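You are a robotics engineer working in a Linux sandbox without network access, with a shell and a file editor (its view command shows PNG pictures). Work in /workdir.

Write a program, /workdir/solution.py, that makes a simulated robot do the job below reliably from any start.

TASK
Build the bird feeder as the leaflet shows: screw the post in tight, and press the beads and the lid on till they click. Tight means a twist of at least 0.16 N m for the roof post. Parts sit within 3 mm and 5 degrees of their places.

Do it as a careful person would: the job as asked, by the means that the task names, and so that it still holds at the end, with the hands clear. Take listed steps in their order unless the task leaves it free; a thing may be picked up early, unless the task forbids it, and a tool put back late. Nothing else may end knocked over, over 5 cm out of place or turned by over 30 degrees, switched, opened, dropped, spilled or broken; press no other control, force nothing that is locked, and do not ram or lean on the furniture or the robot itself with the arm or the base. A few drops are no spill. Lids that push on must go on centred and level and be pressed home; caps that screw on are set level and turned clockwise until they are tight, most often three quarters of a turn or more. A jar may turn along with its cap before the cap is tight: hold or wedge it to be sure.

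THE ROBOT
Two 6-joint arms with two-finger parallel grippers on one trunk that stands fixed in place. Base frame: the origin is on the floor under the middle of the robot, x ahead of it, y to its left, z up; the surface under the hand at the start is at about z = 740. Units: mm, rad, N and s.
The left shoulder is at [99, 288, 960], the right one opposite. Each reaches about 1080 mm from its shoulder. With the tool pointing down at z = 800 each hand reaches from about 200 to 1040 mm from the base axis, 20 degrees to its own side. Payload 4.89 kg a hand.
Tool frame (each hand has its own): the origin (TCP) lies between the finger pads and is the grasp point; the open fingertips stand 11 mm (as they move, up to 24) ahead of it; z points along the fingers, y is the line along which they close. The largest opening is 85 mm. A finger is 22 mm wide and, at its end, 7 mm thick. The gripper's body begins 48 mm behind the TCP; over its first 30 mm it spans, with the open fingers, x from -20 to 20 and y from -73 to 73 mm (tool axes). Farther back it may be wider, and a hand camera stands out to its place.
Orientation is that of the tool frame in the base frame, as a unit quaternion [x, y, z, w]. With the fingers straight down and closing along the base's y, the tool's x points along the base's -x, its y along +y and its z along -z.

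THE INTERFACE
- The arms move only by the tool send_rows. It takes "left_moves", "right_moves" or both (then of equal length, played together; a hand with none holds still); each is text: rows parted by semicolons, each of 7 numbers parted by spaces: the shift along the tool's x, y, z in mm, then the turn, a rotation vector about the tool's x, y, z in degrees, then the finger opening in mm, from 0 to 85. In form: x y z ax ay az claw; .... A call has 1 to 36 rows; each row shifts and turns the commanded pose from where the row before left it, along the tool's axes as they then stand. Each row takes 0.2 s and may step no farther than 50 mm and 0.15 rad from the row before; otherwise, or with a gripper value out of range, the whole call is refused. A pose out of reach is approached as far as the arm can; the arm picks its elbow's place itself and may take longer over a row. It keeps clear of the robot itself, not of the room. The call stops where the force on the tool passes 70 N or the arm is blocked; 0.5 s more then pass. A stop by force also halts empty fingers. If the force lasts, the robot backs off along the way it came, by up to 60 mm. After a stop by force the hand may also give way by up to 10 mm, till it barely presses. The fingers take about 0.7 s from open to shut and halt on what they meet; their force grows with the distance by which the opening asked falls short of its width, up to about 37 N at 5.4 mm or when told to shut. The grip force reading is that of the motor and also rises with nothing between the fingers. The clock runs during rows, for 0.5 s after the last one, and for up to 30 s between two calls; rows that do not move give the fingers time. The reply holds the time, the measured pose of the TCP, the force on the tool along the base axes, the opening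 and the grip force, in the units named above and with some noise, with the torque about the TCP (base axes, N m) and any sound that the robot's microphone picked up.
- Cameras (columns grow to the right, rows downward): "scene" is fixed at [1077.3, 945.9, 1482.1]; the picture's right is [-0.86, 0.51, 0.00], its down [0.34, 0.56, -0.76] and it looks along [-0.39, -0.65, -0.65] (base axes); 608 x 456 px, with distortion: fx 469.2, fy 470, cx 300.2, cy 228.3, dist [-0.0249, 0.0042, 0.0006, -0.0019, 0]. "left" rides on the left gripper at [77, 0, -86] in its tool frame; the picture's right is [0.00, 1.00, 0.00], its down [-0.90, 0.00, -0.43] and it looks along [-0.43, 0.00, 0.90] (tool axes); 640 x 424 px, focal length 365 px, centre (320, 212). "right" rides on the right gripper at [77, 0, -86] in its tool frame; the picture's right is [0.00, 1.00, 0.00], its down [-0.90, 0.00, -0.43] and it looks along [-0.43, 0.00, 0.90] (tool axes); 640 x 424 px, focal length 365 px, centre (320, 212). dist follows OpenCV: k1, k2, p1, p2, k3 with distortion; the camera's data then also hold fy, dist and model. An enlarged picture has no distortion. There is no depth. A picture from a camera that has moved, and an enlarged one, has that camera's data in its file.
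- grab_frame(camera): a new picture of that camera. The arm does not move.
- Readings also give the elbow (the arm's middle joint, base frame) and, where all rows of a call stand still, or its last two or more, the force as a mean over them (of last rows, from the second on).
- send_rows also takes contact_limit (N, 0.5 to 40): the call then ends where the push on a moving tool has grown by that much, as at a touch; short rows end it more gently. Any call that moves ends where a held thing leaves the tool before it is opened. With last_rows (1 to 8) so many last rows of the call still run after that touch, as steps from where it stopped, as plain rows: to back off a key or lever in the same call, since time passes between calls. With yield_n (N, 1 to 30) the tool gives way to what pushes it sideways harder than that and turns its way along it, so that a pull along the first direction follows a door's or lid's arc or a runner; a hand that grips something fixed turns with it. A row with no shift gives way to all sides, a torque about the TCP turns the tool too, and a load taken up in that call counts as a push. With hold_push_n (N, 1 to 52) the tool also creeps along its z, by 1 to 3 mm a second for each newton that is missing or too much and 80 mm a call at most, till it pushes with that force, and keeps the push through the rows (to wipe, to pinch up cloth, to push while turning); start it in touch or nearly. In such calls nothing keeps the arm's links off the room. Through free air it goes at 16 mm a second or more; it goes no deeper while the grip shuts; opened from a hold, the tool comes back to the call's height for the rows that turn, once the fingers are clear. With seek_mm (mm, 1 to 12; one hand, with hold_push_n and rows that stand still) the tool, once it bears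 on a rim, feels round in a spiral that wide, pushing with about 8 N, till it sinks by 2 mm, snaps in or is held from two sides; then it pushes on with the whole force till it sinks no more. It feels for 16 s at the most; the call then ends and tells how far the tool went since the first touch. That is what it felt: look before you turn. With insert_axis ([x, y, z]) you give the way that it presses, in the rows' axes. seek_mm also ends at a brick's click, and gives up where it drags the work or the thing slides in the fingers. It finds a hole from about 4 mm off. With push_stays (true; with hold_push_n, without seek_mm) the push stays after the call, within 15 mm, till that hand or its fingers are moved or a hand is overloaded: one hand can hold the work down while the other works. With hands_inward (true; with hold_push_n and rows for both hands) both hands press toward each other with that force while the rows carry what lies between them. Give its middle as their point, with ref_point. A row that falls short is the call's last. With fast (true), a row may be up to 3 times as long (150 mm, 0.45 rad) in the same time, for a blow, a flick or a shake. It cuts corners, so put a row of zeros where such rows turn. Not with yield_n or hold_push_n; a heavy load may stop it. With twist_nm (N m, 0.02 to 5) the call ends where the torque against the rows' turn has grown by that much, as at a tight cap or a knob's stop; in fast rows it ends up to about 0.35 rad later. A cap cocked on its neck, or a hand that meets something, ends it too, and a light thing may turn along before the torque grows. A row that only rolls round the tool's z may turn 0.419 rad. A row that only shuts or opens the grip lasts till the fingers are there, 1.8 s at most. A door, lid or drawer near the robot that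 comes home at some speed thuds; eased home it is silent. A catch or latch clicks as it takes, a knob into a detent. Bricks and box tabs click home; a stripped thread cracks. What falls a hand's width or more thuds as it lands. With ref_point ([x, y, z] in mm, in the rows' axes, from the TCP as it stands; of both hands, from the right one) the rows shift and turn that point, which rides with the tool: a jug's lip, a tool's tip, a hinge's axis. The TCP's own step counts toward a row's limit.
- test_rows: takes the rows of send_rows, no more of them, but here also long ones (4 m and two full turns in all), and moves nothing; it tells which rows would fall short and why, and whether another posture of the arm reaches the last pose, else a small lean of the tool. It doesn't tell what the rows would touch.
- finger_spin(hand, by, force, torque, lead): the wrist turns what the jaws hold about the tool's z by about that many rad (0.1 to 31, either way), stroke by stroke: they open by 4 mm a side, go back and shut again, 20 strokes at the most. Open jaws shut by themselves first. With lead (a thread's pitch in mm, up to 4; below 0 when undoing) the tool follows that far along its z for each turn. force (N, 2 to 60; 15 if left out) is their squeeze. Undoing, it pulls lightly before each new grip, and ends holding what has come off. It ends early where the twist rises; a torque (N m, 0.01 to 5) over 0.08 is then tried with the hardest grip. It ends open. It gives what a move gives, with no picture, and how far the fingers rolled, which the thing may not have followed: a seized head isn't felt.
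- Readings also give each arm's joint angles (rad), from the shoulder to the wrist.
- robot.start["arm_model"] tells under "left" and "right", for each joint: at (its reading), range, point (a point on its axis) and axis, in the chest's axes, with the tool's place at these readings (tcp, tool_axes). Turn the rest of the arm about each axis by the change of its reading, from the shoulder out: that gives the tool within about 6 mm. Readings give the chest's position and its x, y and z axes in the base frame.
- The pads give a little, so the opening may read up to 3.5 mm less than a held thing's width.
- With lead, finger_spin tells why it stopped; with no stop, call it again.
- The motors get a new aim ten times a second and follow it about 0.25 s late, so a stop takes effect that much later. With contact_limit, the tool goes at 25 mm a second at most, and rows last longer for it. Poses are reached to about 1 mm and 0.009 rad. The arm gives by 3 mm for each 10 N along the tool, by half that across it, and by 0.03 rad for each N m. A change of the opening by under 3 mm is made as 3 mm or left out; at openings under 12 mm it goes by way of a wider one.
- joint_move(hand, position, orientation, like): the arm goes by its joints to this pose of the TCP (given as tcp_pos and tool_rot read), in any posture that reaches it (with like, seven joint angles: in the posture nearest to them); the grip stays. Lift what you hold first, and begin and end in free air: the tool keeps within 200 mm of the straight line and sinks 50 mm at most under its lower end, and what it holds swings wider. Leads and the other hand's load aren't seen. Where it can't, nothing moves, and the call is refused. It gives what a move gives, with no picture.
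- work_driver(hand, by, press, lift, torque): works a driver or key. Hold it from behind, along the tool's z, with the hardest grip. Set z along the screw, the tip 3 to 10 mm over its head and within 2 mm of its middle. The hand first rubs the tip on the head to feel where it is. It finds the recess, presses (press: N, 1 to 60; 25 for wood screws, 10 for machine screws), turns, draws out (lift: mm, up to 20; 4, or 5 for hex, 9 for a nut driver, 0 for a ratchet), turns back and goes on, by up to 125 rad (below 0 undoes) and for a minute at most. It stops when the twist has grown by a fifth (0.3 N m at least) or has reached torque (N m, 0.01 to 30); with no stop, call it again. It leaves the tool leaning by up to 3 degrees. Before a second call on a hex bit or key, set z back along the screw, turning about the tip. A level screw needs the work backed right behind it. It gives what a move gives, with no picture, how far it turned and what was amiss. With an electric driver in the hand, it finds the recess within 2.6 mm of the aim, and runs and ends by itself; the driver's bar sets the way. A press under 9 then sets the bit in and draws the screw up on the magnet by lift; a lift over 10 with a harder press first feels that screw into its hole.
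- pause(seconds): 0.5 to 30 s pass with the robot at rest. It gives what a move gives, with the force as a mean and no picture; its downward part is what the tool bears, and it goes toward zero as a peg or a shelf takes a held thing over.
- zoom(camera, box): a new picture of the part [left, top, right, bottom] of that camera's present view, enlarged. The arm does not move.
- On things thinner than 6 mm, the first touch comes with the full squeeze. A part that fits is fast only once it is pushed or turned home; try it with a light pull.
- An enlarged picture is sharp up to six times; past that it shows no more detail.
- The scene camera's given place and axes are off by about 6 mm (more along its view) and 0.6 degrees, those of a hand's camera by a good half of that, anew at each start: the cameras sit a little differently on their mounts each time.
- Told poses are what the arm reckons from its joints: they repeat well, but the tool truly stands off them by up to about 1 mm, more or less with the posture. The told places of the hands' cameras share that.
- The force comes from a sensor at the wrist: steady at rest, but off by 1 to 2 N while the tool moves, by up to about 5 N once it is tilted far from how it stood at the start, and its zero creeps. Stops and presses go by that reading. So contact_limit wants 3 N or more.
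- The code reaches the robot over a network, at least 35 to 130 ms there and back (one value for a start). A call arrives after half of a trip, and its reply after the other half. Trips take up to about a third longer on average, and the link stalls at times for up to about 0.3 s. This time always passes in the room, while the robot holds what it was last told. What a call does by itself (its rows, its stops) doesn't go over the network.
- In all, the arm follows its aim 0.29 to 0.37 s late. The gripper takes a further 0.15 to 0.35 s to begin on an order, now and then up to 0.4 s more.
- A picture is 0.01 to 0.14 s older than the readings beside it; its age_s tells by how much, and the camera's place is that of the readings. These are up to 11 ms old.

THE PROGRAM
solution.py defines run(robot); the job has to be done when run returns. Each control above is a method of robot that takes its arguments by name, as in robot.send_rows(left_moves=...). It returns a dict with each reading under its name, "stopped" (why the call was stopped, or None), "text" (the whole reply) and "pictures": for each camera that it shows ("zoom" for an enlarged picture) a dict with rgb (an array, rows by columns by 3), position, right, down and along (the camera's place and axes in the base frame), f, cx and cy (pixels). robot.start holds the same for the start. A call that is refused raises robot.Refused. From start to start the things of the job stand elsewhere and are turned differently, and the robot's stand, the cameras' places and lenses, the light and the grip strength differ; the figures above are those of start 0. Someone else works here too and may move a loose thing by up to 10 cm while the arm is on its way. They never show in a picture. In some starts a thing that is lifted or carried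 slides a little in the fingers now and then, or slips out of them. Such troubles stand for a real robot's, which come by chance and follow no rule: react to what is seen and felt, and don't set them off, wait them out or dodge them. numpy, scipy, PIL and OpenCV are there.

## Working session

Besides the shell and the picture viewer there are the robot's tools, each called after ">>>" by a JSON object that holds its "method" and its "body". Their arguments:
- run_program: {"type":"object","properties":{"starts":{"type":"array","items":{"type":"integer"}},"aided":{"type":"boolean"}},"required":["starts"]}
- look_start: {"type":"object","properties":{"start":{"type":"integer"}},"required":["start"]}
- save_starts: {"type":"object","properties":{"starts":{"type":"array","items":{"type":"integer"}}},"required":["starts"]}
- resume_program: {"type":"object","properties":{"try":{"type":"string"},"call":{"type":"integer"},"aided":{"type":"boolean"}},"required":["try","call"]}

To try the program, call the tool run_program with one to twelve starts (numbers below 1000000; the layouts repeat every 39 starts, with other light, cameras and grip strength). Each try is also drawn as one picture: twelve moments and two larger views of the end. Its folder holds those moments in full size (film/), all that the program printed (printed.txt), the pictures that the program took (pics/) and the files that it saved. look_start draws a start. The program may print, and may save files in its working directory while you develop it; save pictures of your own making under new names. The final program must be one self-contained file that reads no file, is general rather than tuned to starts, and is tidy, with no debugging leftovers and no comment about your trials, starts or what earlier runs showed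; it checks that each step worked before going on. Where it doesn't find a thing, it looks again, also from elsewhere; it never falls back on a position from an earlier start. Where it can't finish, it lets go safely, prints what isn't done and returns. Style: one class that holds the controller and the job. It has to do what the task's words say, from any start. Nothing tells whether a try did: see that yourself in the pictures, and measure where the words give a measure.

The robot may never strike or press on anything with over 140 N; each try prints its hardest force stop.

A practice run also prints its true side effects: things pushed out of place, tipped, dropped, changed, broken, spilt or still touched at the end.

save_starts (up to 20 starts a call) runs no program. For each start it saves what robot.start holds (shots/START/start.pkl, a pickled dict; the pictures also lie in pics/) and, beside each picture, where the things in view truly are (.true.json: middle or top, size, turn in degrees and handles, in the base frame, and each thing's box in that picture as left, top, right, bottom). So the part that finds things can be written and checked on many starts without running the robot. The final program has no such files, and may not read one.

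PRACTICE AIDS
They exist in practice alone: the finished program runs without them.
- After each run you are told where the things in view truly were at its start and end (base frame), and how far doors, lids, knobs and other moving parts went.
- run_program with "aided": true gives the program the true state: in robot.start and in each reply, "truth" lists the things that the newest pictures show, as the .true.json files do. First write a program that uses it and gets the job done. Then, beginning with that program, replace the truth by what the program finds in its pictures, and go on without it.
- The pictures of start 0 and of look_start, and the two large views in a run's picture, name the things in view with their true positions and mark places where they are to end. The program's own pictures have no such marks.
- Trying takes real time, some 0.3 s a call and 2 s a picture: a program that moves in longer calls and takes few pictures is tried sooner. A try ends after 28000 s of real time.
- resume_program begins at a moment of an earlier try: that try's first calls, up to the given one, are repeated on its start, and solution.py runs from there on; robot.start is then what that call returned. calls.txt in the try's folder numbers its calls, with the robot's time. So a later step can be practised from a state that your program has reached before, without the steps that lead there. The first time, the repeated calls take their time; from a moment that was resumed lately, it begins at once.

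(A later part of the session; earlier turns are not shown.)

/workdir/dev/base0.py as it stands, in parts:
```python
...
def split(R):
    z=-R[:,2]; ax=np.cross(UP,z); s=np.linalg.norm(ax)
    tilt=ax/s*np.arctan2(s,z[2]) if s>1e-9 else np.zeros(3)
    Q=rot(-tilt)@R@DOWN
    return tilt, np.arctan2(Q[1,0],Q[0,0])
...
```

>>> {"method": "run_program", "body": {"starts": [108,109,110,111,112,113,114,116,117,118,119,120], "aided": false}}

```text
start 108: the program ran to its end; ended at 968 s after 376 calls; force stops 0; side effects: none; picture: runs/052_start108/film.png
truly, at the start (base frame, mm): feeder board middle [682.0, 145.0, 780.0], turned -135.0 degrees; seed cup middle [773.0, 408.0, 763.0], turned 26.0 degrees; seed cup middle [862.0, 479.0, 763.0], turned 59.0 degrees; thread spool middle [476.0, 177.0, 754.0], turned 111.0 degrees; thread spool middle [764.0, 48.0, 754.0], turned -56.0 degrees; thread spool middle [375.0, 96.0, 754.0], turned -100.0 degrees; thread spool middle [582.0, 301.0, 754.0], turned 111.0 degrees; long rail middle [483.0, -195.0, 746.0], turned -40.0 degrees; long rail middle [583.0, -15.0, 746.0], turned 167.0 degrees; short rail middle [627.0, -187.0, 746.0], turned 134.0 degrees; short rail middle [498.0, -129.0, 746.0], turned -45.0 degrees; roof post middle [688.0, 375.0, 807.0], turned -172.0 degrees; wooden bead middle [810.0, 99.0, 751.0], turned 37.0 degrees; wooden bead middle [555.0, 168.0, 751.0], turned 162.0 degrees; wooden bead middle [715.0, 306.0, 751.0], turned -152.0 degrees; wooden bead middle [541.0, 236.0, 751.0], turned -164.0 degrees
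truly, at the end (base frame, mm): feeder board middle [684.0, 145.0, 780.0], turned -135.0 degrees; seed cup middle [717.0, 178.0, 774.0], turned -94.0 degrees; seed cup middle [651.0, 113.0, 774.0], turned 60.0 degrees; thread spool middle [663.0, 46.0, 772.0], turned 53.0 degrees; thread spool middle [706.0, 245.0, 772.0], turned -142.0 degrees; thread spool middle [584.0, 124.0, 772.0], turned 98.0 degrees; long rail middle [645.0, 185.0, 792.0], turned 45.0 degrees; long rail middle [722.0, 106.0, 792.0], turned -135.0 degrees; short rail middle [744.0, 206.0, 804.0], turned 135.0 degrees; short rail middle [623.0, 86.0, 804.0], turned -45.0 degrees; roof post middle [684.0, 145.0, 826.0], turned 166.0 degrees; wooden bead middle [585.0, 124.0, 821.0], turned 160.0 degrees; wooden bead middle [705.0, 244.0, 821.0], turned 118.0 degrees; wooden bead middle [662.0, 46.0, 821.0], turned 151.0 degrees; pot lid middle [684.0, 145.0, 908.0], turned 60.0 degrees
The bird feeder is built.

start 109: the program ran to its end; ended at 957 s after 370 calls; force stops 0; side effects: none; picture: runs/052_start109/film.png
truly, at the start (base frame, mm): feeder board middle [691.0, 296.0, 780.0], turned -132.0 degrees; seed cup middle [866.0, 690.0, 763.0], turned -177.0 degrees; seed cup middle [597.0, 462.0, 763.0], turned 59.0 degrees; thread spool middle [529.0, 229.0, 754.0], turned 8.0 degrees; thread spool middle [613.0, 134.0, 754.0], turned -148.0 degrees; thread spool middle [398.0, 142.0, 754.0], turned -61.0 degrees; thread spool middle [473.0, 44.0, 754.0], turned 46.0 degrees; long rail middle [419.0, 283.0, 746.0], turned 46.0 degrees; long rail middle [509.0, 162.0, 746.0], turned 137.0 degrees; short rail middle [610.0, 63.0, 746.0], turned 44.0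 degrees; short rail middle [417.0, 88.0, 746.0], turned 50.0 degrees; roof post middle [801.0, 577.0, 754.0], turned 12.0 degrees; wooden bead middle [730.0, 154.0, 751.0], turned -46.0 degrees; wooden bead middle [553.0, 403.0, 751.0], turned -24.0 degrees; wooden bead middle [635.0, 544.0, 751.0], turned -105.0 degrees; wooden bead middle [339.0, 159.0, 751.0], turned 24.0 degrees
truly, at the end (base frame, mm): feeder board middle [692.0, 295.0, 780.0], turned -132.0 degrees; seed cup middle [723.0, 329.0, 774.0], turned 50.0 degrees; seed cup middle [660.0, 260.0, 774.0], turned 62.0 degrees; thread spool middle [594.0, 269.0, 772.0], turned -5.0 degrees; thread spool middle [709.0, 395.0, 772.0], turned -118.0 degrees; thread spool middle [790.0, 320.0, 772.0], turned 42.0 degrees; long rail middle [733.0, 257.0, 792.0], turned 48.0 degrees; long rail middle [652.0, 332.0, 792.0], turned -132.0 degrees; short rail middle [634.0, 232.0, 804.0], turned -43.0 degrees; short rail middle [749.0, 358.0, 804.0], turned -43.0 degrees; roof post middle [692.0, 295.0, 826.0], turned 165.0 degrees; wooden bead middle [675.0, 195.0, 821.0], turned -73.0 degrees; wooden bead middle [594.0, 270.0, 821.0], turned -81.0 degrees; wooden bead middle [709.0, 395.0, 821.0], turned -178.0 degrees; wooden bead middle [790.0, 321.0, 821.0], turned 12.0 degrees; pot lid middle [692.0, 295.0, 907.0], turned 124.0 degrees
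The bird feeder is built.

start 110: the program ran to its end; ended at 949 s after 354 calls; force stops 0; side effects: none; picture: runs/052_start110/film.png
truly, at the start (base frame, mm): feeder board middle [742.0, 127.0, 780.0], turned 21.0 degrees; seed cup middle [700.0, 416.0, 763.0], turned -151.0 degrees; seed cup middle [847.0, 554.0, 763.0], turned -102.0 degrees; thread spool middle [349.0, 68.0, 754.0], turned -42.0 degrees; thread spool middle [391.0, 36.0, 754.0], turned -71.0 degrees; thread spool middle [527.0, 237.0, 754.0], turned 113.0 degrees; thread spool middle [676.0, 265.0, 754.0], turned 11.0 degrees; long rail middle [587.0, -23.0, 746.0], turned -45.0 degrees; long rail middle [548.0, -32.0, 746.0], turned -45.0 degrees; short rail middle [452.0, -96.0, 746.0], turned -89.0 degrees; short rail middle [574.0, 64.0, 746.0], turned -35.0 degrees; roof post middle [621.0, 345.0, 807.0], turned 56.0 degrees; wooden bead middle [581.0, 210.0, 751.0], turned -109.0 degrees; wooden bead middle [883.0, 226.0, 751.0], turned -30.0 degrees; wooden bead middle [443.0, 174.0, 751.0], turned 5.0 degrees; wooden bead middle [441.0, 62.0, 751.0], turned -49.0 degrees
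truly, at the end (base frame, mm): feeder board middle [744.0, 127.0, 780.0], turned 21.0 degrees; seed cup middle [700.0, 110.0, 774.0], turned -175.0 degrees; seed cup middle [787.0, 144.0, 774.0], turned 114.0 degrees; thread spool middle [802.0, 210.0, 772.0], turned -121.0 degrees; thread spool middle [843.0, 107.0, 772.0], turned -94.0 degrees; thread spool middle [684.0, 44.0, 772.0], turned 30.0 degrees; thread spool middle [644.0, 147.0, 772.0], turned -15.0 degrees; long rail middle [764.0, 75.0, 792.0], turned 21.0 degrees; long rail middle [724.0, 178.0, 792.0], turned 21.0 degrees; short rail middle [823.0, 158.0, 804.0], turned -69.0 degrees; short rail middle [664.0, 96.0, 804.0], turned -69.0 degrees; roof post middle [744.0, 127.0, 826.0], turned 57.0 degrees; wooden bead middle [644.0, 147.0, 821.0], turned -164.0 degrees; wooden bead middle [803.0, 209.0, 821.0], turned -97.0 degrees; wooden bead middle [684.0, 45.0, 821.0], turned -49.0 degrees; wooden bead middle [843.0, 107.0, 821.0], turned -87.0 degrees
The bird feeder is built.

start 111: the program ran to its end; ended at 1002 s after 388 calls; force stops 0; side effects: none; picture: runs/052_start111/film.png
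truly, at the start (base frame, mm): feeder board middle [682.0, 145.0, 780.0], turned -135.0 degrees; seed cup middle [991.0, 421.0, 763.0], turned 76.0 degrees; seed cup middle [913.0, 464.0, 763.0], turned -108.0 degrees; thread spool middle [698.0, -6.0, 754.0], turned 168.0 degrees; thread spool middle [564.0, 268.0, 754.0], turned 39.0 degrees; thread spool middle [475.0, 202.0, 754.0], turned -94.0 degrees; thread spool middle [512.0, 44.0, 754.0], turned -149.0 degrees; long rail middle [605.0, 8.0, 746.0], turned -45.0 degrees; long rail middle [461.0, 93.0, 746.0], turned -136.0 degrees; short rail middle [532.0, -104.0, 746.0], turned 97.0 degrees; short rail middle [512.0, -216.0, 746.0], turned 139.0 degrees; roof post middle [668.0, 297.0, 807.0], turned -135.0 degrees; wooden bead middle [655.0, 394.0, 751.0], turned 159.0 degrees; wooden bead middle [743.0, 20.0, 751.0], turned 85.0 degrees; wooden bead middle [338.0, 66.0, 751.0], turned -123.0 degrees; wooden bead middle [603.0, 243.0, 751.0], turned -33.0 degrees
truly, at the end (base frame, mm): feeder board middle [683.0, 145.0, 780.0], turned -136.0 degrees; seed cup middle [651.0, 113.0, 774.0], turned 76.0 degrees; seed cup middle [717.0, 178.0, 774.0], turned 131.0 degrees; thread spool middle [661.0, 47.0, 772.0], turned 122.0 degrees; thread spool middle [584.0, 125.0, 772.0], turned 24.0 degrees; thread spool middle [783.0, 165.0, 772.0], turned -108.0 degrees; thread spool middle [706.0, 244.0, 772.0], turned 106.0 degrees; long rail middle [723.0, 106.0, 792.0], turned 45.0 degrees; long rail middle [645.0, 186.0, 792.0], turned -136.0 degrees; short rail middle [623.0, 86.0, 804.0], turned 135.0 degrees; short rail middle [744.0, 205.0, 804.0], turned 134.0 degrees; roof post middle [683.0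, 145.0, 826.0], turned -143.0 degrees; wooden bead middle [783.0, 165.0, 821.0], turned 99.0 degrees; wooden bead middle [661.0, 47.0, 821.0], turned 55.0 degrees; wooden bead middle [584.0, 125.0, 821.0], turned -139.0 degrees; wooden bead middle [706.0, 244.0, 821.0], turned -62.0 degrees
The bird feeder is built.

start 112: the program ran to its end; ended at 994 s after 373 calls; force stops 0; side effects: none; picture: runs/052_start112/film.png
truly, at the start (base frame, mm): feeder board middle [702.0, 162.0, 780.0], turned -44.0 degrees; seed cup middle [698.0, 354.0, 763.0], turned 5.0 degrees; seed cup middle [898.0, 428.0, 763.0], turned 116.0 degrees; thread spool middle [452.0, 69.0, 754.0], turned 22.0 degrees; thread spool middle [396.0, 26.0, 754.0], turned -68.0 degrees; thread spool middle [557.0, 250.0, 754.0], turned 148.0 degrees; thread spool middle [448.0, 177.0, 754.0], turned 40.0 degrees; long rail middle [540.0, -227.0, 746.0], turned -41.0 degrees; long rail middle [566.0, -10.0, 746.0], turned -71.0 degrees; short rail middle [656.0, -235.0, 746.0], turned -42.0 degrees; short rail middle [340.0, -24.0, 746.0], turned -46.0 degrees; roof post middle [850.0, 550.0, 754.0], turned -72.0 degrees; wooden bead middle [596.0, 291.0, 751.0], turned 112.0 degrees; wooden bead middle [777.0, 473.0, 751.0], turned 81.0 degrees; wooden bead middle [503.0, 108.0, 751.0], turned 102.0 degrees; wooden bead middle [620.0, 67.0, 751.0], turned 56.0 degrees
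truly, at the end (base frame, mm): feeder board middle [702.0, 162.0, 780.0], turned -45.0 degrees; seed cup middle [669.0, 195.0, 774.0], turned -8.0 degrees; seed cup middle [735.0, 130.0, 774.0], turned -153.0 degrees; thread spool middle [723.0, 63.0, 772.0], turned 143.0 degrees; thread spool middle [602.0, 182.0, 772.0], turned 174.0 degrees; thread spool middle [680.0, 261.0, 772.0], turned -139.0 degrees; long rail middle [741.0, 202.0, 792.0], turned -45.0 degrees; long rail middle [663.0, 122.0, 792.0], turned -45.0 degrees; short rail middle [761.0, 102.0, 804.0], turned 45.0 degrees; short rail middle [642.0, 222.0, 804.0], turned 45.0 degrees; roof post middle [702.0, 162.0, 826.0], turned 44.0 degrees; wooden bead middle [680.0, 261.0, 821.0], turned 155.0 degrees; wooden bead middle [801.0, 141.0, 821.0], turned 114.0 degrees; wooden bead middle [602.0, 183.0, 821.0], turned 161.0 degrees; wooden bead middle [723.0, 63.0, 821.0], turned 86.0 degrees; pot lid middle [702.0, 162.0, 908.0], turned -146.0 degrees
The bird feeder is built.

start 113: the program ran to its end; ended at 1206 s after 420 calls; force stops 0; side effects: none; picture: runs/052_start113/film.png
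truly, at the start (base frame, mm): feeder board middle [813.0, 214.0, 780.0], turned -34.0 degrees; seed cup middle [869.0, 551.0, 763.0], turned -32.0 degrees; seed cup middle [1006.0, 609.0, 763.0], turned -120.0 degrees; thread spool middle [713.0, 442.0, 754.0], turned -143.0 degrees; thread spool middle [648.0, 317.0, 754.0], turned 150.0 degrees; thread spool middle [470.0, 61.0, 754.0], turned -131.0 degrees; thread spool middle [531.0, 97.0, 754.0], turned -58.0 degrees; long rail middle [610.0, 187.0, 746.0], turned 109.0 degrees; long rail middle [577.0, -124.0, 746.0], turned 127.0 degrees; short rail middle [566.0, -30.0, 746.0], turned -46.0 degrees; short rail middle [686.0, -54.0, 746.0], turned -133.0 degrees; roof post middle [752.0, 394.0, 754.0], turned -76.0 degrees; wooden bead middle [852.0, 461.0, 751.0], turned 106.0 degrees; wooden bead middle [717.0, 104.0, 751.0], turned -10.0 degrees; wooden bead middle [427.0, 169.0, 751.0], turned -108.0 degrees; wooden bead middle [504.0, 153.0, 751.0], turned 124.0 degrees
truly, at the end (base frame, mm): feeder board middle [813.0, 214.0, 780.0], turned -36.0 degrees; seed cup middle [777.0, 241.0, 774.0], turned -52.0 degrees; seed cup middle [851.0, 187.0, 774.0], turned -26.0 degrees; thread spool middle [777.0, 308.0, 772.0], turned 107.0 degrees; thread spool middle [711.0, 219.0, 772.0], turned -178.0 degrees; thread spool middle [915.0, 209.0, 772.0], turned -71.0 degrees; long rail middle [781.0, 168.0, 792.0], turned 144.0 degrees; long rail middle [845.0, 258.0, 792.0], turned 144.0 degrees; short rail middle [744.0, 263.0, 804.0], turned 54.0 degrees; short rail middle [883.0, 163.0, 804.0], turned -126.0 degrees; roof post middle [813.0, 214.0, 826.0], turned 38.0 degrees; wooden bead middle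 [777.0, 308.0, 821.0], turned 145.0 degrees; wooden bead middle [712.0, 219.0, 821.0], turned 160.0 degrees; wooden bead middle [914.0, 208.0, 821.0], turned -39.0 degrees; pot lid middle [814.0, 214.0, 908.0], turned -123.0 degrees
The bird feeder is built.

start 114: the program ran to its end; ended at 989 s after 356 calls; force stops 0; side effects: none; picture: runs/052_start114/film.png
truly, at the start (base frame, mm): feeder board middle [749.0, 151.0, 780.0], turned 65.0 degrees; seed cup middle [768.0, 399.0, 763.0], turned 129.0 degrees; seed cup middle [864.0, 499.0, 763.0], turned -160.0 degrees; thread spool middle [657.0, 283.0, 754.0], turned 112.0 degrees; thread spool middle [444.0, 155.0, 754.0], turned -11.0 degrees; thread spool middle [374.0, 118.0, 754.0], turned -138.0 degrees; thread spool middle [314.0, 28.0, 754.0], turned -135.0 degrees; long rail middle [612.0, 9.0, 746.0], turned -52.0 degrees; long rail middle [520.0, 19.0, 746.0], turned -42.0 degrees; short rail middle [488.0, -75.0, 746.0], turned 141.0 degrees; short rail middle [550.0, -238.0, 746.0], turned -52.0 degrees; roof post middle [507.0, 190.0, 807.0], turned -58.0 degrees; wooden bead middle [612.0, 250.0, 751.0], turned -166.0 degrees; wooden bead middle [571.0, 184.0, 751.0], turned -4.0 degrees; wooden bead middle [368.0, -31.0, 751.0], turned -59.0 degrees; wooden bead middle [397.0, -69.0, 751.0], turned -49.0 degrees
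truly, at the end (base frame, mm): feeder board middle [750.0, 152.0, 780.0], turned 64.0 degrees; seed cup middle [771.0, 193.0, 774.0], turned 28.0 degrees; seed cup middle [730.0, 110.0, 774.0], turned -141.0 degrees; thread spool middle [738.0, 253.0, 772.0], turned 56.0 degrees; thread spool middle [664.0, 99.0, 772.0], turned 8.0 degrees; thread spool middle [762.0, 50.0, 772.0], turned -153.0 degrees; thread spool middle [837.0, 203.0, 772.0], turned -101.0 degrees; long rail middle [701.0, 177.0, 792.0], turned 64.0 degrees; long rail middle [800.0, 127.0, 792.0], turned 64.0 degrees; short rail middle [712.0, 75.0, 804.0], turned 154.0 degrees; short rail middle [787.0, 227.0, 804.0], turned -26.0 degrees; roof post middle [750.0, 152.0, 826.0], turned -45.0 degrees; wooden bead middle [738.0, 252.0, 821.0], turned 169.0 degrees; wooden bead middle [663.0, 100.0, 821.0], turned -14.0 degrees; wooden bead middle [837.0, 204.0, 821.0], turned -42.0 degrees; wooden bead middle [762.0, 51.0, 821.0], turned -31.0 degrees
The bird feeder is built.

start 116: the program ran to its end; ended at 1132 s after 408 calls; force stops 0; side effects: none; picture: runs/052_start116/film.png
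truly, at the start (base frame, mm): feeder board middle [667.0, 148.0, 780.0], turned -52.0 degrees; seed cup middle [741.0, 385.0, 763.0], turned -48.0 degrees; seed cup middle [751.0, 479.0, 763.0], turned 59.0 degrees; thread spool middle [299.0, -1.0, 754.0], turned -94.0 degrees; thread spool middle [387.0, 86.0, 754.0], turned -49.0 degrees; thread spool middle [420.0, -87.0, 754.0], turned 86.0 degrees; thread spool middle [512.0, 214.0, 754.0], turned -82.0 degrees; long rail middle [589.0, -9.0, 746.0], turned -45.0 degrees; long rail middle [556.0, -59.0, 746.0], turned -45.0 degrees; short rail middle [521.0, -121.0, 746.0], turned -43.0 degrees; short rail middle [504.0, -177.0, 746.0], turned -51.0 degrees; roof post middle [930.0, 438.0, 754.0], turned 169.0 degrees; wooden bead middle [625.0, 349.0, 751.0], turned -123.0 degrees; wooden bead middle [674.0, 311.0, 751.0], turned -122.0 degrees; wooden bead middle [842.0, 106.0, 751.0], turned -105.0 degrees; wooden bead middle [582.0, 281.0, 751.0], turned -75.0 degrees
truly, at the end (base frame, mm): feeder board middle [667.0, 147.0, 780.0], turned -52.0 degrees; seed cup middle [640.0, 184.0, 774.0], turned -85.0 degrees; seed cup middle [697.0, 111.0, 774.0], turned 142.0 degrees; thread spool middle [658.0, 248.0, 772.0], turned 4.0 degrees; thread spool middle [677.0, 46.0, 772.0], turned 46.0 degrees; thread spool middle [763.0, 114.0, 772.0], turned 154.0 degrees; thread spool middle [572.0, 180.0, 772.0], turned 14.0 degrees; long rail middle [624.0, 113.0, 792.0], turned -52.0 degrees; long rail middle [711.0, 180.0, 792.0], turned -52.0 degrees; short rail middle [720.0, 79.0, 804.0], turned 38.0 degrees; short rail middle [616.0, 214.0, 804.0], turned 38.0 degrees; roof post middle [667.0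, 147.0, 826.0], turned 154.0 degrees; wooden bead middle [676.0, 46.0, 821.0], turned -85.0 degrees; wooden bead middle [572.0, 180.0, 821.0], turned -128.0 degrees; wooden bead middle [763.0, 114.0, 821.0], turned -23.0 degrees; wooden bead middle [659.0, 248.0, 821.0], turned -8.0 degrees
The bird feeder is built.

start 117: the program ran to its end; ended at 1090 s after 403 calls; force stops 0; side effects: none; picture: runs/052_start117/film.png
truly, at the start (base frame, mm): feeder board middle [702.0, 126.0, 780.0], turned -167.0 degrees; seed cup middle [771.0, 386.0, 763.0], turned -22.0 degrees; seed cup middle [822.0, 440.0, 763.0], turned -36.0 degrees; thread spool middle [641.0, 292.0, 754.0], turned -42.0 degrees; thread spool middle [517.0, 215.0, 754.0], turned 68.0 degrees; thread spool middle [441.0, 200.0, 754.0], turned 45.0 degrees; thread spool middle [337.0, -19.0, 754.0], turned 114.0 degrees; long rail middle [575.0, -10.0, 746.0], turned -42.0 degrees; long rail middle [468.0, 33.0, 746.0], turned 138.0 degrees; short rail middle [520.0, -86.0, 746.0], turned -44.0 degrees; short rail middle [533.0, -203.0, 746.0], turned 131.0 degrees; roof post middle [895.0, 546.0, 754.0], turned 170.0 degrees; wooden bead middle [666.0, 340.0, 751.0], turned -152.0 degrees; wooden bead middle [598.0, 337.0, 751.0], turned 77.0 degrees; wooden bead middle [728.0, 332.0, 751.0], turned 153.0 degrees; wooden bead middle [472.0, 105.0, 751.0], turned 69.0 degrees
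truly, at the end (base frame, mm): feeder board middle [699.0, 125.0, 780.0], turned -169.0 degrees; seed cup middle [653.0, 116.0, 774.0], turned -56.0 degrees; thread spool middle [606.0, 162.0, 772.0], turned -91.0 degrees; thread spool middle [627.0, 55.0, 772.0], turned 140.0 degrees; thread spool middle [793.0, 88.0, 772.0], turned 94.0 degrees; long rail middle [711.0, 72.0, 792.0], turned 11.0 degrees; long rail middle [689.0, 179.0, 792.0], turned -168.0 degrees; short rail middle [616.0, 108.0, 804.0], turned -79.0 degrees; short rail middle [782.0, 142.0, 804.0], turned 101.0 degrees; roof post middle [699.0, 125.0, 826.0], turned 148.0 degrees; wooden bead middle [605.0, 163.0, 821.0], turned 125.0 degrees; wooden bead middle [794.0, 88.0, 821.0], turned -4.0 degrees; wooden bead middle [627.0, 55.0, 821.0], turned 4.0 degrees; pot lid middle [699.0, 125.0, 907.0], turned 16.0 degrees
The bird feeder is built.

start 118: the program ran to its end; ended at 938 s after 351 calls; force stops 0; side effects: none; picture: runs/052_start118/film.png
truly, at the start (base frame, mm): feeder board middle [684.0, 145.0, 780.0], turned -135.0 degrees; seed cup middle [692.0, 357.0, 763.0], turned -167.0 degrees; seed cup middle [848.0, 458.0, 763.0], turned -149.0 degrees; thread spool middle [807.0, 90.0, 754.0], turned 112.0 degrees; thread spool middle [597.0, 237.0, 754.0], turned -118.0 degrees; thread spool middle [410.0, -67.0, 754.0], turned -177.0 degrees; thread spool middle [508.0, 226.0, 754.0], turned 124.0 degrees; long rail middle [567.0, 14.0, 746.0], turned -38.0 degrees; long rail middle [541.0, -39.0, 746.0], turned -46.0 degrees; short rail middle [433.0, 3.0, 746.0], turned 136.0 degrees; short rail middle [565.0, -190.0, 746.0], turned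 -59.0 degrees; roof post middle [528.0, 274.0, 807.0], turned 48.0 degrees; wooden bead middle [873.0, 177.0, 751.0], turned 39.0 degrees; wooden bead middle [445.0, 112.0, 751.0], turned 105.0 degrees; wooden bead middle [848.0, 229.0, 751.0], turned -153.0 degrees; wooden bead middle [322.0, 58.0, 751.0], turned -155.0 degrees
truly, at the end (base frame, mm): feeder board middle [685.0, 146.0, 780.0], turned -135.0 degrees; seed cup middle [653.0, 113.0, 774.0], turned -152.0 degrees; seed cup middle [718.0, 178.0, 774.0], turned 91.0 degrees; thread spool middle [586.0, 124.0, 772.0], turned -127.0 degrees; thread spool middle [664.0, 47.0, 772.0], turned 168.0 degrees; thread spool middle [706.0, 246.0, 772.0], turned 48.0 degrees; long rail middle [725.0, 107.0, 792.0], turned 45.0 degrees; long rail middle [646.0, 185.0, 792.0], turned 46.0 degrees; short rail middle [624.0, 86.0, 804.0], turned 135.0 degrees; short rail middle [745.0, 206.0, 804.0], turned -45.0 degrees; roof post middle [685.0, 146.0, 826.0], turned 41.0 degrees; wooden bead middle [705.0, 245.0, 821.0], turned 10.0 degrees; wooden bead middle [586.0, 124.0, 821.0], turned 91.0 degrees; wooden bead middle [664.0, 47.0, 821.0], turned -169.0 degrees; pot lid middle [685.0, 146.0, 907.0], turned 44.0 degrees
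The bird feeder is built.

start 119: the program ran to its end; ended at 1099 s after 381 calls; force stops 0; side effects: none; picture: runs/052_start119/film.png
truly, at the start (base frame, mm): feeder board middle [657.0, 93.0, 780.0], turned -52.0 degrees; seed cup middle [723.0, 384.0, 763.0], turned 130.0 degrees; seed cup middle [889.0, 561.0, 763.0], turned 123.0 degrees; thread spool middle [718.0, 215.0, 754.0], turned 52.0 degrees; thread spool middle [563.0, 308.0, 754.0], turned -107.0 degrees; thread spool middle [453.0, 147.0, 754.0], turned 29.0 degrees; thread spool middle [565.0, -118.0, 754.0], turned -138.0 degrees; long rail middle [582.0, -4.0, 746.0], turned -46.0 degrees; long rail middle [500.0, 21.0, 746.0], turned 138.0 degrees; short rail middle [465.0, -60.0, 746.0], turned -6.0 degrees; short rail middle [581.0, -200.0, 746.0], turned -46.0 degrees; roof post middle [667.0, 258.0, 807.0], turned -111.0 degrees; wooden bead middle [802.0, 218.0, 751.0], turned 168.0 degrees; wooden bead middle [764.0, 298.0, 751.0], turned 54.0 degrees; wooden bead middle [373.0, 91.0, 751.0], turned -139.0 degrees; wooden bead middle [310.0, 2.0, 751.0], turned 110.0 degrees
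truly, at the end (base frame, mm): feeder board middle [659.0, 94.0, 780.0], turned -52.0 degrees; seed cup middle [630.0, 131.0, 774.0], turned 93.0 degrees; seed cup middle [688.0, 57.0, 774.0], turned -154.0 degrees; thread spool middle [650.0, 195.0, 772.0], turned -58.0 degrees; thread spool middle [563.0, 127.0, 772.0], turned -104.0 degrees; thread spool middle [755.0, 61.0, 772.0], turned 72.0 degrees; thread spool middle [668.0, -7.0, 772.0], turned -90.0 degrees; long rail middle [615.0, 60.0, 792.0], turned -52.0 degrees; long rail middle [702.0, 128.0, 792.0], turned 128.0 degrees; short rail middle [607.0, 161.0, 804.0], turned 39.0 degrees; short rail middle [711.0, 27.0, 804.0], turned 38.0 degrees; roof post middle [659.0, 94.0, 826.0], turned -124.0 degrees; wooden bead middle [649.0, 195.0, 821.0], turned -154.0 degrees; wooden bead middle [755.0, 61.0, 821.0], turned 94.0 degrees; wooden bead middle [563.0, 127.0, 821.0], turned -70.0 degrees; wooden bead middle [668.0, -7.0, 821.0], turned -166.0 degrees
The bird feeder is built.

start 120: the program ran to its end; ended at 1065 s after 397 calls; force stops 0; side effects: none; picture: runs/052_start120/film.png
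truly, at the start (base frame, mm): feeder board middle [753.0, 216.0, 780.0], turned -135.0 degrees; seed cup middle [962.0, 463.0, 763.0], turned -106.0 degrees; seed cup middle [995.0, 555.0, 763.0], turned -22.0 degrees; thread spool middle [544.0, 293.0, 754.0], turned -56.0 degrees; thread spool middle [491.0, 98.0, 754.0], turned 44.0 degrees; thread spool middle [424.0, 129.0, 754.0], turned -46.0 degrees; thread spool middle [633.0, 314.0, 754.0], turned 84.0 degrees; long rail middle [664.0, 48.0, 746.0], turned -44.0 degrees; long rail middle [679.0, 97.0, 746.0], turned -47.0 degrees; short rail middle [630.0, -15.0, 746.0], turned 140.0 degrees; short rail middle [458.0, 16.0, 746.0], turned -27.0 degrees; roof post middle [865.0, 159.0, 754.0], turned -70.0 degrees; wooden bead middle [953.0, 307.0, 751.0], turned -32.0 degrees; wooden bead middle [664.0, 348.0, 751.0], turned 39.0 degrees; wooden bead middle [503.0, 202.0, 751.0], turned 88.0 degrees; wooden bead middle [826.0, 437.0, 751.0], turned 72.0 degrees
truly, at the end (base frame, mm): feeder board middle [753.0, 216.0, 780.0], turned -135.0 degrees; seed cup middle [786.0, 248.0, 774.0], turned 134.0 degrees; seed cup middle [722.0, 183.0, 774.0], turned -23.0 degrees; thread spool middle [654.0, 195.0, 772.0], turned -52.0 degrees; thread spool middle [852.0, 238.0, 772.0], turned -59.0 degrees; thread spool middle [774.0, 315.0, 772.0], turned -8.0 degrees; long rail middle [715.0, 255.0, 792.0], turned 45.0 degrees; long rail middle [792.0, 177.0, 792.0], turned 45.0 degrees; short rail middle [694.0, 155.0, 804.0], turned 135.0 degrees; short rail middle [813.0, 276.0, 804.0], turned -45.0 degrees; roof post middle [753.0, 216.0, 826.0], turned 165.0 degrees; wooden bead middle [852.0, 237.0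, 821.0], turned -77.0 degrees; wooden bead middle [774.0, 315.0, 821.0], turned -6.0 degrees; wooden bead middle [732.0, 117.0, 821.0], turned 59.0 degrees; wooden bead middle [654.0, 195.0, 821.0], turned 12.0 degrees; pot lid middle [753.0, 216.0, 908.0], turned -120.0 degrees
The bird feeder is built.
```

```bash
cd /workdir && cat dev/t_mont.py; echo ------; cat dev/t_final.py; echo ------; cat dev/t_seq.py; echo -----; python3 dev/t_seq.py 052; ls runs/052_start108 runs/052_start108/film
```

```text
import glob,sys,os
from PIL import Image, ImageDraw
def pics(s):
    d=f'/workdir/runs/044_start{s}'
    calls=[int(l.split()[0]) for l in open(d+'/calls.txt') if 'grab_frame' in l or 'zoom' in l]
    P=[f for f in sorted(glob.glob(d+'/pics/*.png')) if not os.path.basename(f).startswith('000')]
    return list(zip(calls,P))
out=sys.argv[1]; rows=[]
for a in sys.argv[2:]:
    s,c,n=map(int,a.split(':')); L=pics(s); i=next(k for k,(cc,_) in enumerate(L) if cc>=c)
    rows.append((s,L[i:i+n]))
W,H=256,170; cols=6
n=sum((len(r)+cols-1)//cols for _,r in rows)
M=Image.new('RGB',(cols*W,n*H)); y=0
for s,r in rows:
    for k,(c,f) in enumerate(r):
        t=Image.open(f).convert('RGB').resize((W,H),Image.LANCZOS); ImageDraw.Draw(t).text((3,3),f'{s} #{c}',fill=(255,0,0))
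        M.paste(t,(k%cols*W,(y+k//cols)*H))
    y+=(len(r)+cols-1)//cols
M.save(out)
------
import glob,json,sys,numpy as np
from PIL import Image, ImageDraw
run=sys.argv[1]
ds=sorted(glob.glob(f'/workdir/runs/{run}_*'))
print(open(ds[0]+'/printed.txt').read()[:300])
boards={27:(896,-129),28:(669,-182),29:(676,207),30:(683,145),31:(691,295),32:(741,123),33:(684,147),34:(702,162),35:(813,213),36:(766,151),37:(686,-180),38:(669,147)}
M=Image.new('RGB',(4*330,3*330))
for i,d in enumerate(ds):
    s=int(d.split('start')[-1])
    f=sorted(glob.glob(d+'/film/*.png'))[-1]
    im=Image.open(f).convert('RGB'); c=json.load(open(d+'/pics/000_scene.json'))
    p=np.array([*boards[s],830.])-np.array(c['position'])
    z=p@c['along']; k=im.size[0]/608
    fx=c.get('f',c.get('fx')); u=(c['cx']+fx*(p@c['right'])/z)*k; v=(c['cy']+fx*(p@c['down'])/z)*k
    r=190*fx/z*k
    t=im.crop((int(u-r),int(v-r),int(u+r),int(v+r))).resize((330,330),Image.LANCZOS)
    ImageDraw.Draw(t).text((4,4),str(s),fill=(255,0,0))
    M.paste(t,(i%4*330,i//4*330))
M.save('/workdir/tmp/ends_044.png')
------
import glob,json,sys,os
for d in sorted(glob.glob(f'/workdir/runs/{sys.argv[1]}_*')):
    calls=[l.split() for l in open(d+'/calls.txt') if l.strip()]
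    pics=[f for f in sorted(glob.glob(d+'/pics/*.json')) if not os.path.basename(f).startswith('000')]
    out=''; i=0; gap=0
    for c in calls:
        if c[3] in('grab_frame','zoom'):
            j=json.load(open(pics[i])); i+=1
            z=j['position'][2]
            tag='Z' if c[3]=='zoom' else 'W' if z>1130 else 'g'
            out+=(str(gap) if gap>1 else '')+tag+(f'({c[0]})' if tag=='W' and int(c[0])>40 else ''); gap=0
        else: gap+=1
    print(d[-7:],len(pics),i,out)
-----
tart108 85 85 2WWWWWWWWWWggggggg5gg58gg5Zg6gg6Zg7gg4Zg4gg4Zg7gg4Zg4gg5Zg7gg4gg4gg5gg8gg5gg4gg5gg8gg4Zg8g2g7g4Zg5g2g6g5Zg7g2g4g5Zg5g2g4g6gg9g2g
tart109 86 86 2WWWWWWgggggg2gg5gg7gg5gg53gg5Zg4gg5Zg7gg4Zg4gg4Zg6gg5Zg4gg5Zg6gg5gg7gg5gg7gg5gg4gg6gg7gg4Zg4g2g5g4Zg4g2g4g4Zg5g2g4g5Zg4g2g4g6gg7g2g
tart110 81 81 2WWWWWWggggggg4gg56gg5Zg5gg5Zg5gg4Zg6gg5Zg5gg5Zg6gg5Zg4gg4gg6gg5gg7gg4gg5gg5gg7gg4Zg5g2g6g4Zg4g2g4g5Zg4g2g4g5Zg5g2g4g6gg8g2g
tart111 90 90 2WWWWWWWggggggg4gg5gg3gg6gg5gg60gg5Zg4gg6Zg7gg4Zg4gg4Zg7gg5Zg7gg5Zg4gg5gg4gg4gg5gg5gg7gg5gg7gg4Zg4g2g6g4Zg4g2g5g5Zg7g2g5g5Zg7g2g5g5gg5g2g
tart112 86 86 2WWWWWgggggggg5gg5gg4gg54gg4Zg4gg5Zg7gg4Zg5ggg6Zg4gg5Zg4gg5Zg4gg4gg6gg5gg4gg5gg9gg5gg4gg4Zg7g2g5g4Zg6g2g7g4Zg7g2g7g5Zg5g2g5g5gg8g2g
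tart113 100 100 2WWggggggg5gg5gg5gg63gg5Zg4gg6Zg7gg4Zg7gg5Zg4gg5Zg4gg5Zg4gg5gg4gg6gg4gg4gg4gg5gg6gg5W(261)ZZZg5Zg4gZZZ2g5Zg4gZZZg4Zg7g2g5g5Zg5g2g4g5Zg7g2g5g5Zg6g2g4g5gg5g2g
tart114 81 81 2WWWWWWggggggg4gg59gg5Zg5gg5Zg4gg4Zg5gg5Zg4gg5Zg7gg5Zg4gg5gg6gg5gg4gg5gg5gg5gg5gg4Zg4g2g4g4Zg7g2g7g5Zg7g2g4g5Zg5g2g6g5gg8g2g
tart116 99 99 2WWWWWWWWggggggg6gg5gg5gg5gg4gg57gg5Zg7gg5Zg6gg5W(167)ZZ2Zg5Zg4gg5Zg7gg5Zg6gg5Zg4gg4gg4gg5gg4gg5gg7gg5gg4gZZZg5Zg5g2g4g4Zg4g2g4g5Zg6g2g5g6Zg4g2g4g5gg8g2g
tart117 95 95 2WWWWWWWWWggggggg5gg5gg5gg5gW(63)g4gg72gg5Zg4gg5Zg4gg4Zg6ggW(191)g5Zg4gg5Zg6gg5Zg4gg4gg7gg5gg4gg5gg4gg5gg4gg4Zg4g2g4g4Zg7g2g4g5Zg6g2g7g5Zg4g2g5g6gg5g2g
tart118 82 82 2WWWWWWWggggggg4gg59gg5Zg5gg5Zg4gg4Zg4gg4Zg4gg5Zg5gg5Zg5gg5gg8gg5gg5gg5gg5gg5gg4gg4Zg5g2g4g5Zg4g2g7g4Zg5g2g5g5Zg4g2g5g5gg7g2g
tart119 94 94 2WWWWWWWWWWWggggggg5gg57gg5Zg4gg6Zg4gg5Zg7gg5W(156)g4Zg5gg4Zg7gZZZg5Zg4gg4gg4gg4gg7gg5gg4gg5gg7gg5Zg5g2g4g5Zg5g2g4ZZZg5Zg4g2g4g5Zg4g2g4g5gg10g2g
tart120 92 92 2WWWWWWgggggg2g6gg4gg5gg4gg4gg61gg5Zg4gg5Zg5gg5Zg6ggg4Zg4gg5Zg3Zg5gg5Zg6gg5gg5gg5gg5gg5gg4gg5gg4gg4Zg5g2g6g4Zg7g2g7g5Zg4g2g5g5Zg5g2g4g6gg8g2g
runs/052_start108:
calls.txt
film
film.png
pics
printed.txt
solution.py

runs/052_start108/film:
00_0s.png
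01_48s.png
02_73s.png
03_111s.png
04_170s.png
05_222s.png
06_316s.png
07_404s.png
08_554s.png
09_761s.png
10_846s.png
11_968s.png
```

View /workdir/runs/052_start117/film.png

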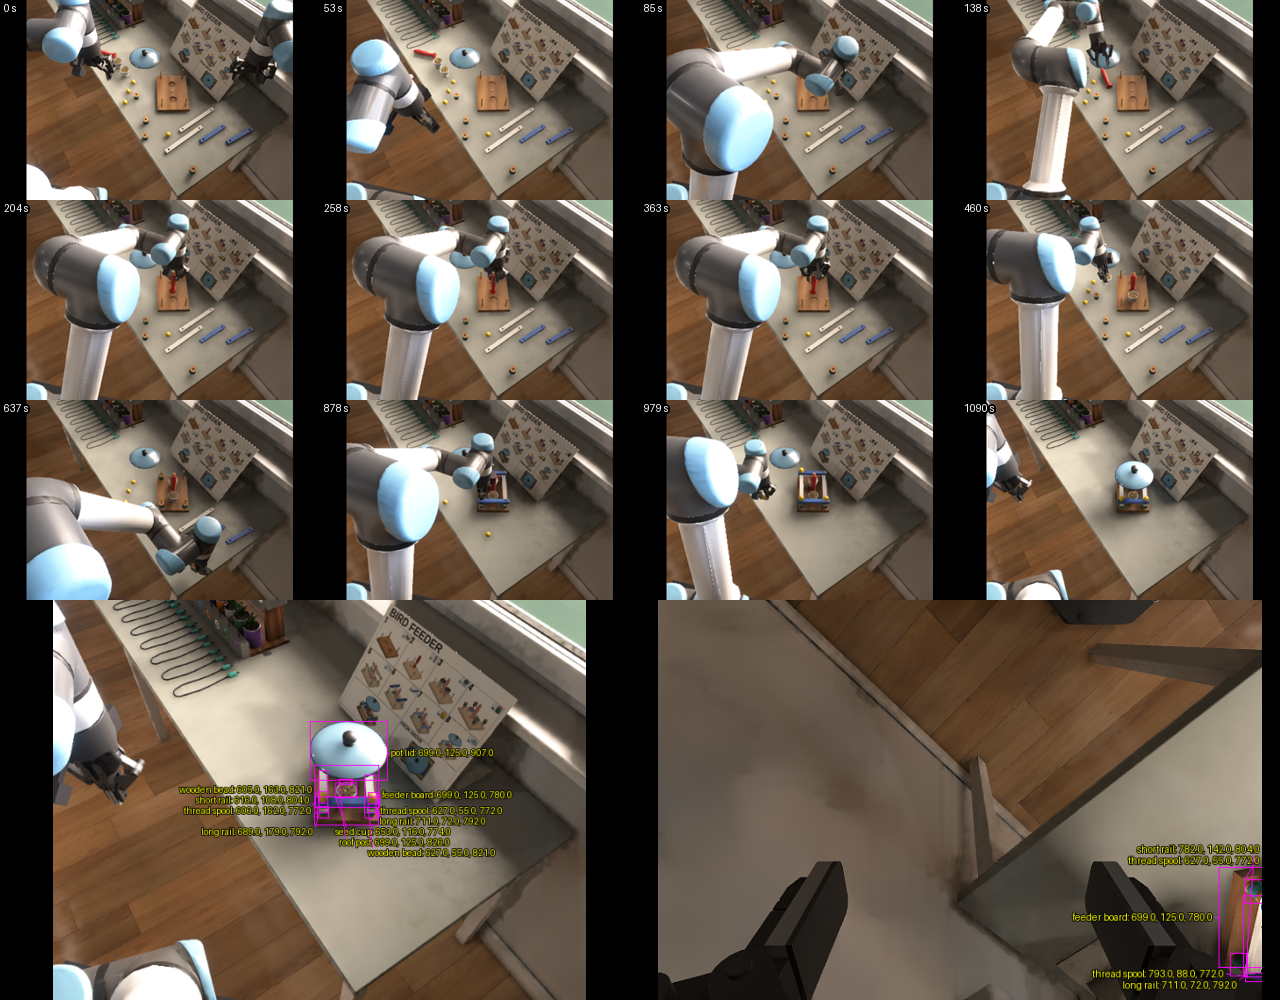

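```bash
cd /workdir && sed -i "s#^boards=.*#boards={108:(684,145),109:(692,295),110:(744,127),111:(683,145),112:(702,162),113:(813,214),114:(750,152),116:(667,147),117:(699,125),118:(685,146),119:(659,94),120:(753,216)}#; s#ends_044#ends_052#" dev/t_final.py && python3 dev/t_final.py 052 && sed -i 's#044_start#052_start#' dev/t_mont.py && 
python3 - <<'E'
import glob,json,os
for s in (112,113,116,117,119,120):
    d=f'/workdir/runs/052_start{s}'
    calls=[l.split() for l in open(d+'/calls.txt') if l.strip()]
    print(s,' '.join(c[0]+('Z' if c[3]=='zoom' else 'g') for c in calls if c[3] in('grab_frame','zoom')))
E
sed -n 250,275p runs/052_start113/calls.txt | cut -c1-200
```

```text
The bird feeder is built.

112 3g 5g 7g 9g 11g 13g 15g 17g 19g 21g 23g 25g 27g 33g 34g 40g 42g 47g 48g 103g 105g 110Z 111g 116g 118g 124Z 125g 133g 135g 140Z 141g 147g 149g 151g 158Z 159g 164g 166g 172Z 173g 178g 180g 186Z 187g 192g 194g 199g 200g 207g 209g 215g 216g 221g 223g 229g 230g 240g 242g 248g 249g 254g 256g 261Z 262g 270g 273g 279g 284Z 285g 292g 295g 303g 308Z 309g 317g 320g 328g 334Z 335g 341g 344g 350g 356g 357g 366g 369g
113 3g 5g 7g 9g 11g 13g 15g 17g 19g 25g 26g 32g 34g 40g 41g 105g 107g 113Z 114g 119g 121g 128Z 129g 137g 139g 144Z 145g 153g 155g 161Z 162g 167g 169g 175Z 176g 181g 183g 189Z 190g 195g 197g 203g 204g 209g 211g 218g 219g 224g 226g 231g 232g 237g 239g 245g 246g 253g 255g 261g 263Z 265Z 267Z 269g 275Z 276g 281g 283Z 285Z 287Z 290g 296Z 297g 302g 304Z 306Z 308Z 310g 315Z 316g 324g 327g 333g 339Z 340g 346g 349g 354g 360Z 361g 369g 372g 378g 384Z 385g 392g 395g 400g 406g 407g 413g 416g
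116 3g 5g 7g 9g 11g 13g 15g 17g 19g 21g 23g 25g 27g 29g 31g 38g 39g 45g 47g 53g 54g 60g 62g 67g 68g 126g 128g 134Z 135g 143g 145g 151Z 152g 159g 161g 167g 169Z 171Z 174Z 176g 182Z 183g 188g 190g 196Z 197g 205g 207g 213Z 214g 221g 223g 229Z 230g 235g 237g 242g 243g 248g 250g 256g 257g 262g 264g 270g 271g 279g 281g 287g 288g 293g 295Z 297Z 299Z 301g 307Z 308g 314g 317g 322g 327Z 328g 333g 336g 341g 347Z 348g 355g 358g 364g 371Z 372g 377g 380g 385g 391g 392g 401g 404g
117 3g 5g 7g 9g 11g 13g 15g 17g 19g 21g 23g 25g 27g 29g 31g 33g 39g 40g 46g 48g 54g 55g 61g 63g 65g 70g 71g 144g 146g 152Z 153g 158g 160g 166Z 167g 172g 174g 179Z 180g 187g 189g 191g 193g 199Z 200g 205g 207g 213Z 214g 221g 223g 229Z 230g 235g 237g 242g 243g 251g 253g 259g 260g 265g 267g 273g 274g 279g 281g 287g 288g 293g 295g 300Z 301g 306g 309g 314g 319Z 320g 328g 331g 336g 342Z 343g 350g 353g 361g 367Z 368g 373g 376g 382g 389g 390g 396g 399g
119 3g 5g 7g 9g 11g 13g 15g 17g 19g 21g 23g 25g 27g 29g 31g 33g 35g 37g 43g 44g 102g 104g 110Z 111g 116g 118g 125Z 126g 131g 133g 139Z 140g 148g 150g 156g 158g 163Z 164g 170g 172g 177Z 178g 186g 188Z 190Z 192Z 194g 200Z 201g 206g 208g 213g 214g 219g 221g 226g 227g 235g 237g 243g 244g 249g 251g 257g 258g 266g 268g 274Z 275g 281g 284g 289g 295Z 296g 302g 305g 310Z 312Z 314Z 316g 322Z 323g 328g 331g 336g 342Z 343g 348g 351g 356g 362g 363g 374g 377g
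120 3g 5g 7g 9g 11g 13g 15g 17g 19g 21g 23g 25g 28g 35g 36g 41g 43g 49g 50g 55g 57g 62g 63g 125g 127g 133Z 134g 139g 141g 147Z 148g 154g 156g 162Z 163g 170g 172g 174g 179Z 180g 185g 187g 193Z 194g 198Z 199g 205g 207g 213Z 214g 221g 223g 229g 230g 236g 238g 244g 245g 251g 253g 259g 260g 265g 267g 273g 274g 279g 281g 286Z 287g 293g 296g 303g 308Z 309g 317g 320g 328g 334Z 335g 340g 343g 349g 355Z 356g 362g 365g 370g 377g 378g 387g 390g
250 728.8 s send_rows
251 730.2 s send_rows
252 731.7 s send_rows
253 731.9 s grab_frame
254 739.7 s send_rows
255 739.8 s grab_frame
256 743.9 s send_rows
257 745.3 s send_rows
258 746.7 s send_rows
259 749.7 s send_rows
260 753.3 s send_rows
261 753.4 s grab_frame
262 758.4 s send_rows
263 758.5 s zoom
264 763.4 s send_rows
265 763.5 s zoom
266 770.8 s send_rows
267 770.9 s zoom
268 797.4 s send_rows
269 797.5 s grab_frame
270 801.4 s send_rows
271 802.8 s send_rows
272 804.1 s send_rows
273 812.2 s send_rows
274 813.3 s send_rows
275 813.4 s zoom
```

View /workdir/tmp/ends_052.png

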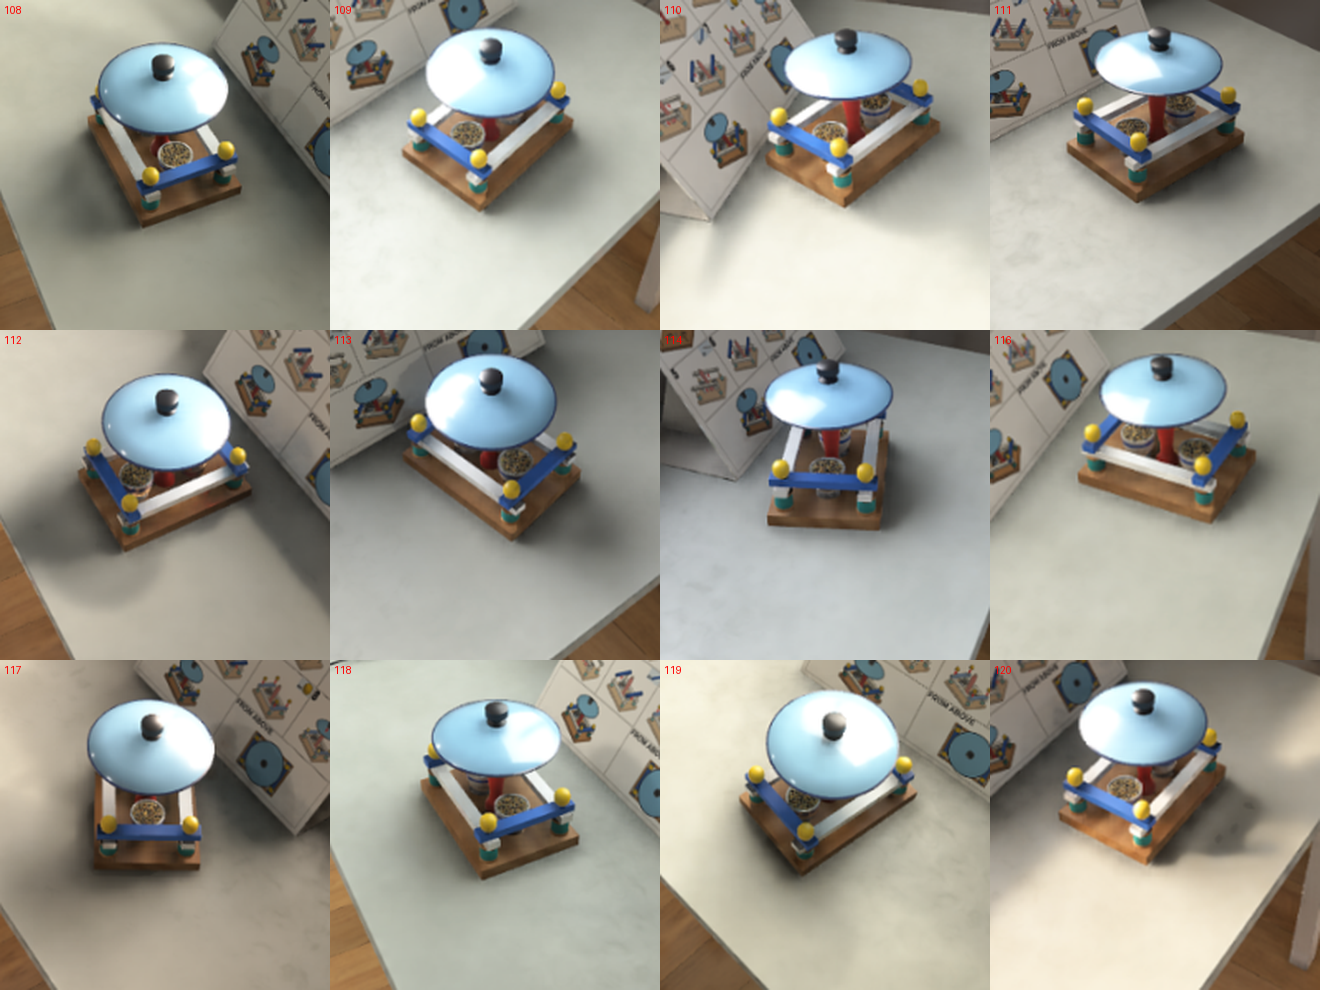

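```bash
cd /workdir && python3 dev/t_mont.py tmp/m_a.png 113:253:24 116:159:12 && python3 dev/t_mont.py tmp/m_b.png 117:46:12 117:187:6 119:148:18 119:295:12 && python3 dev/t_mont.py tmp/m_c.png 116:287:12 120:162:12 112:141:6; head -c 600 runs/052_start113/printed.txt
```

```text
The bird feeder is built.
```

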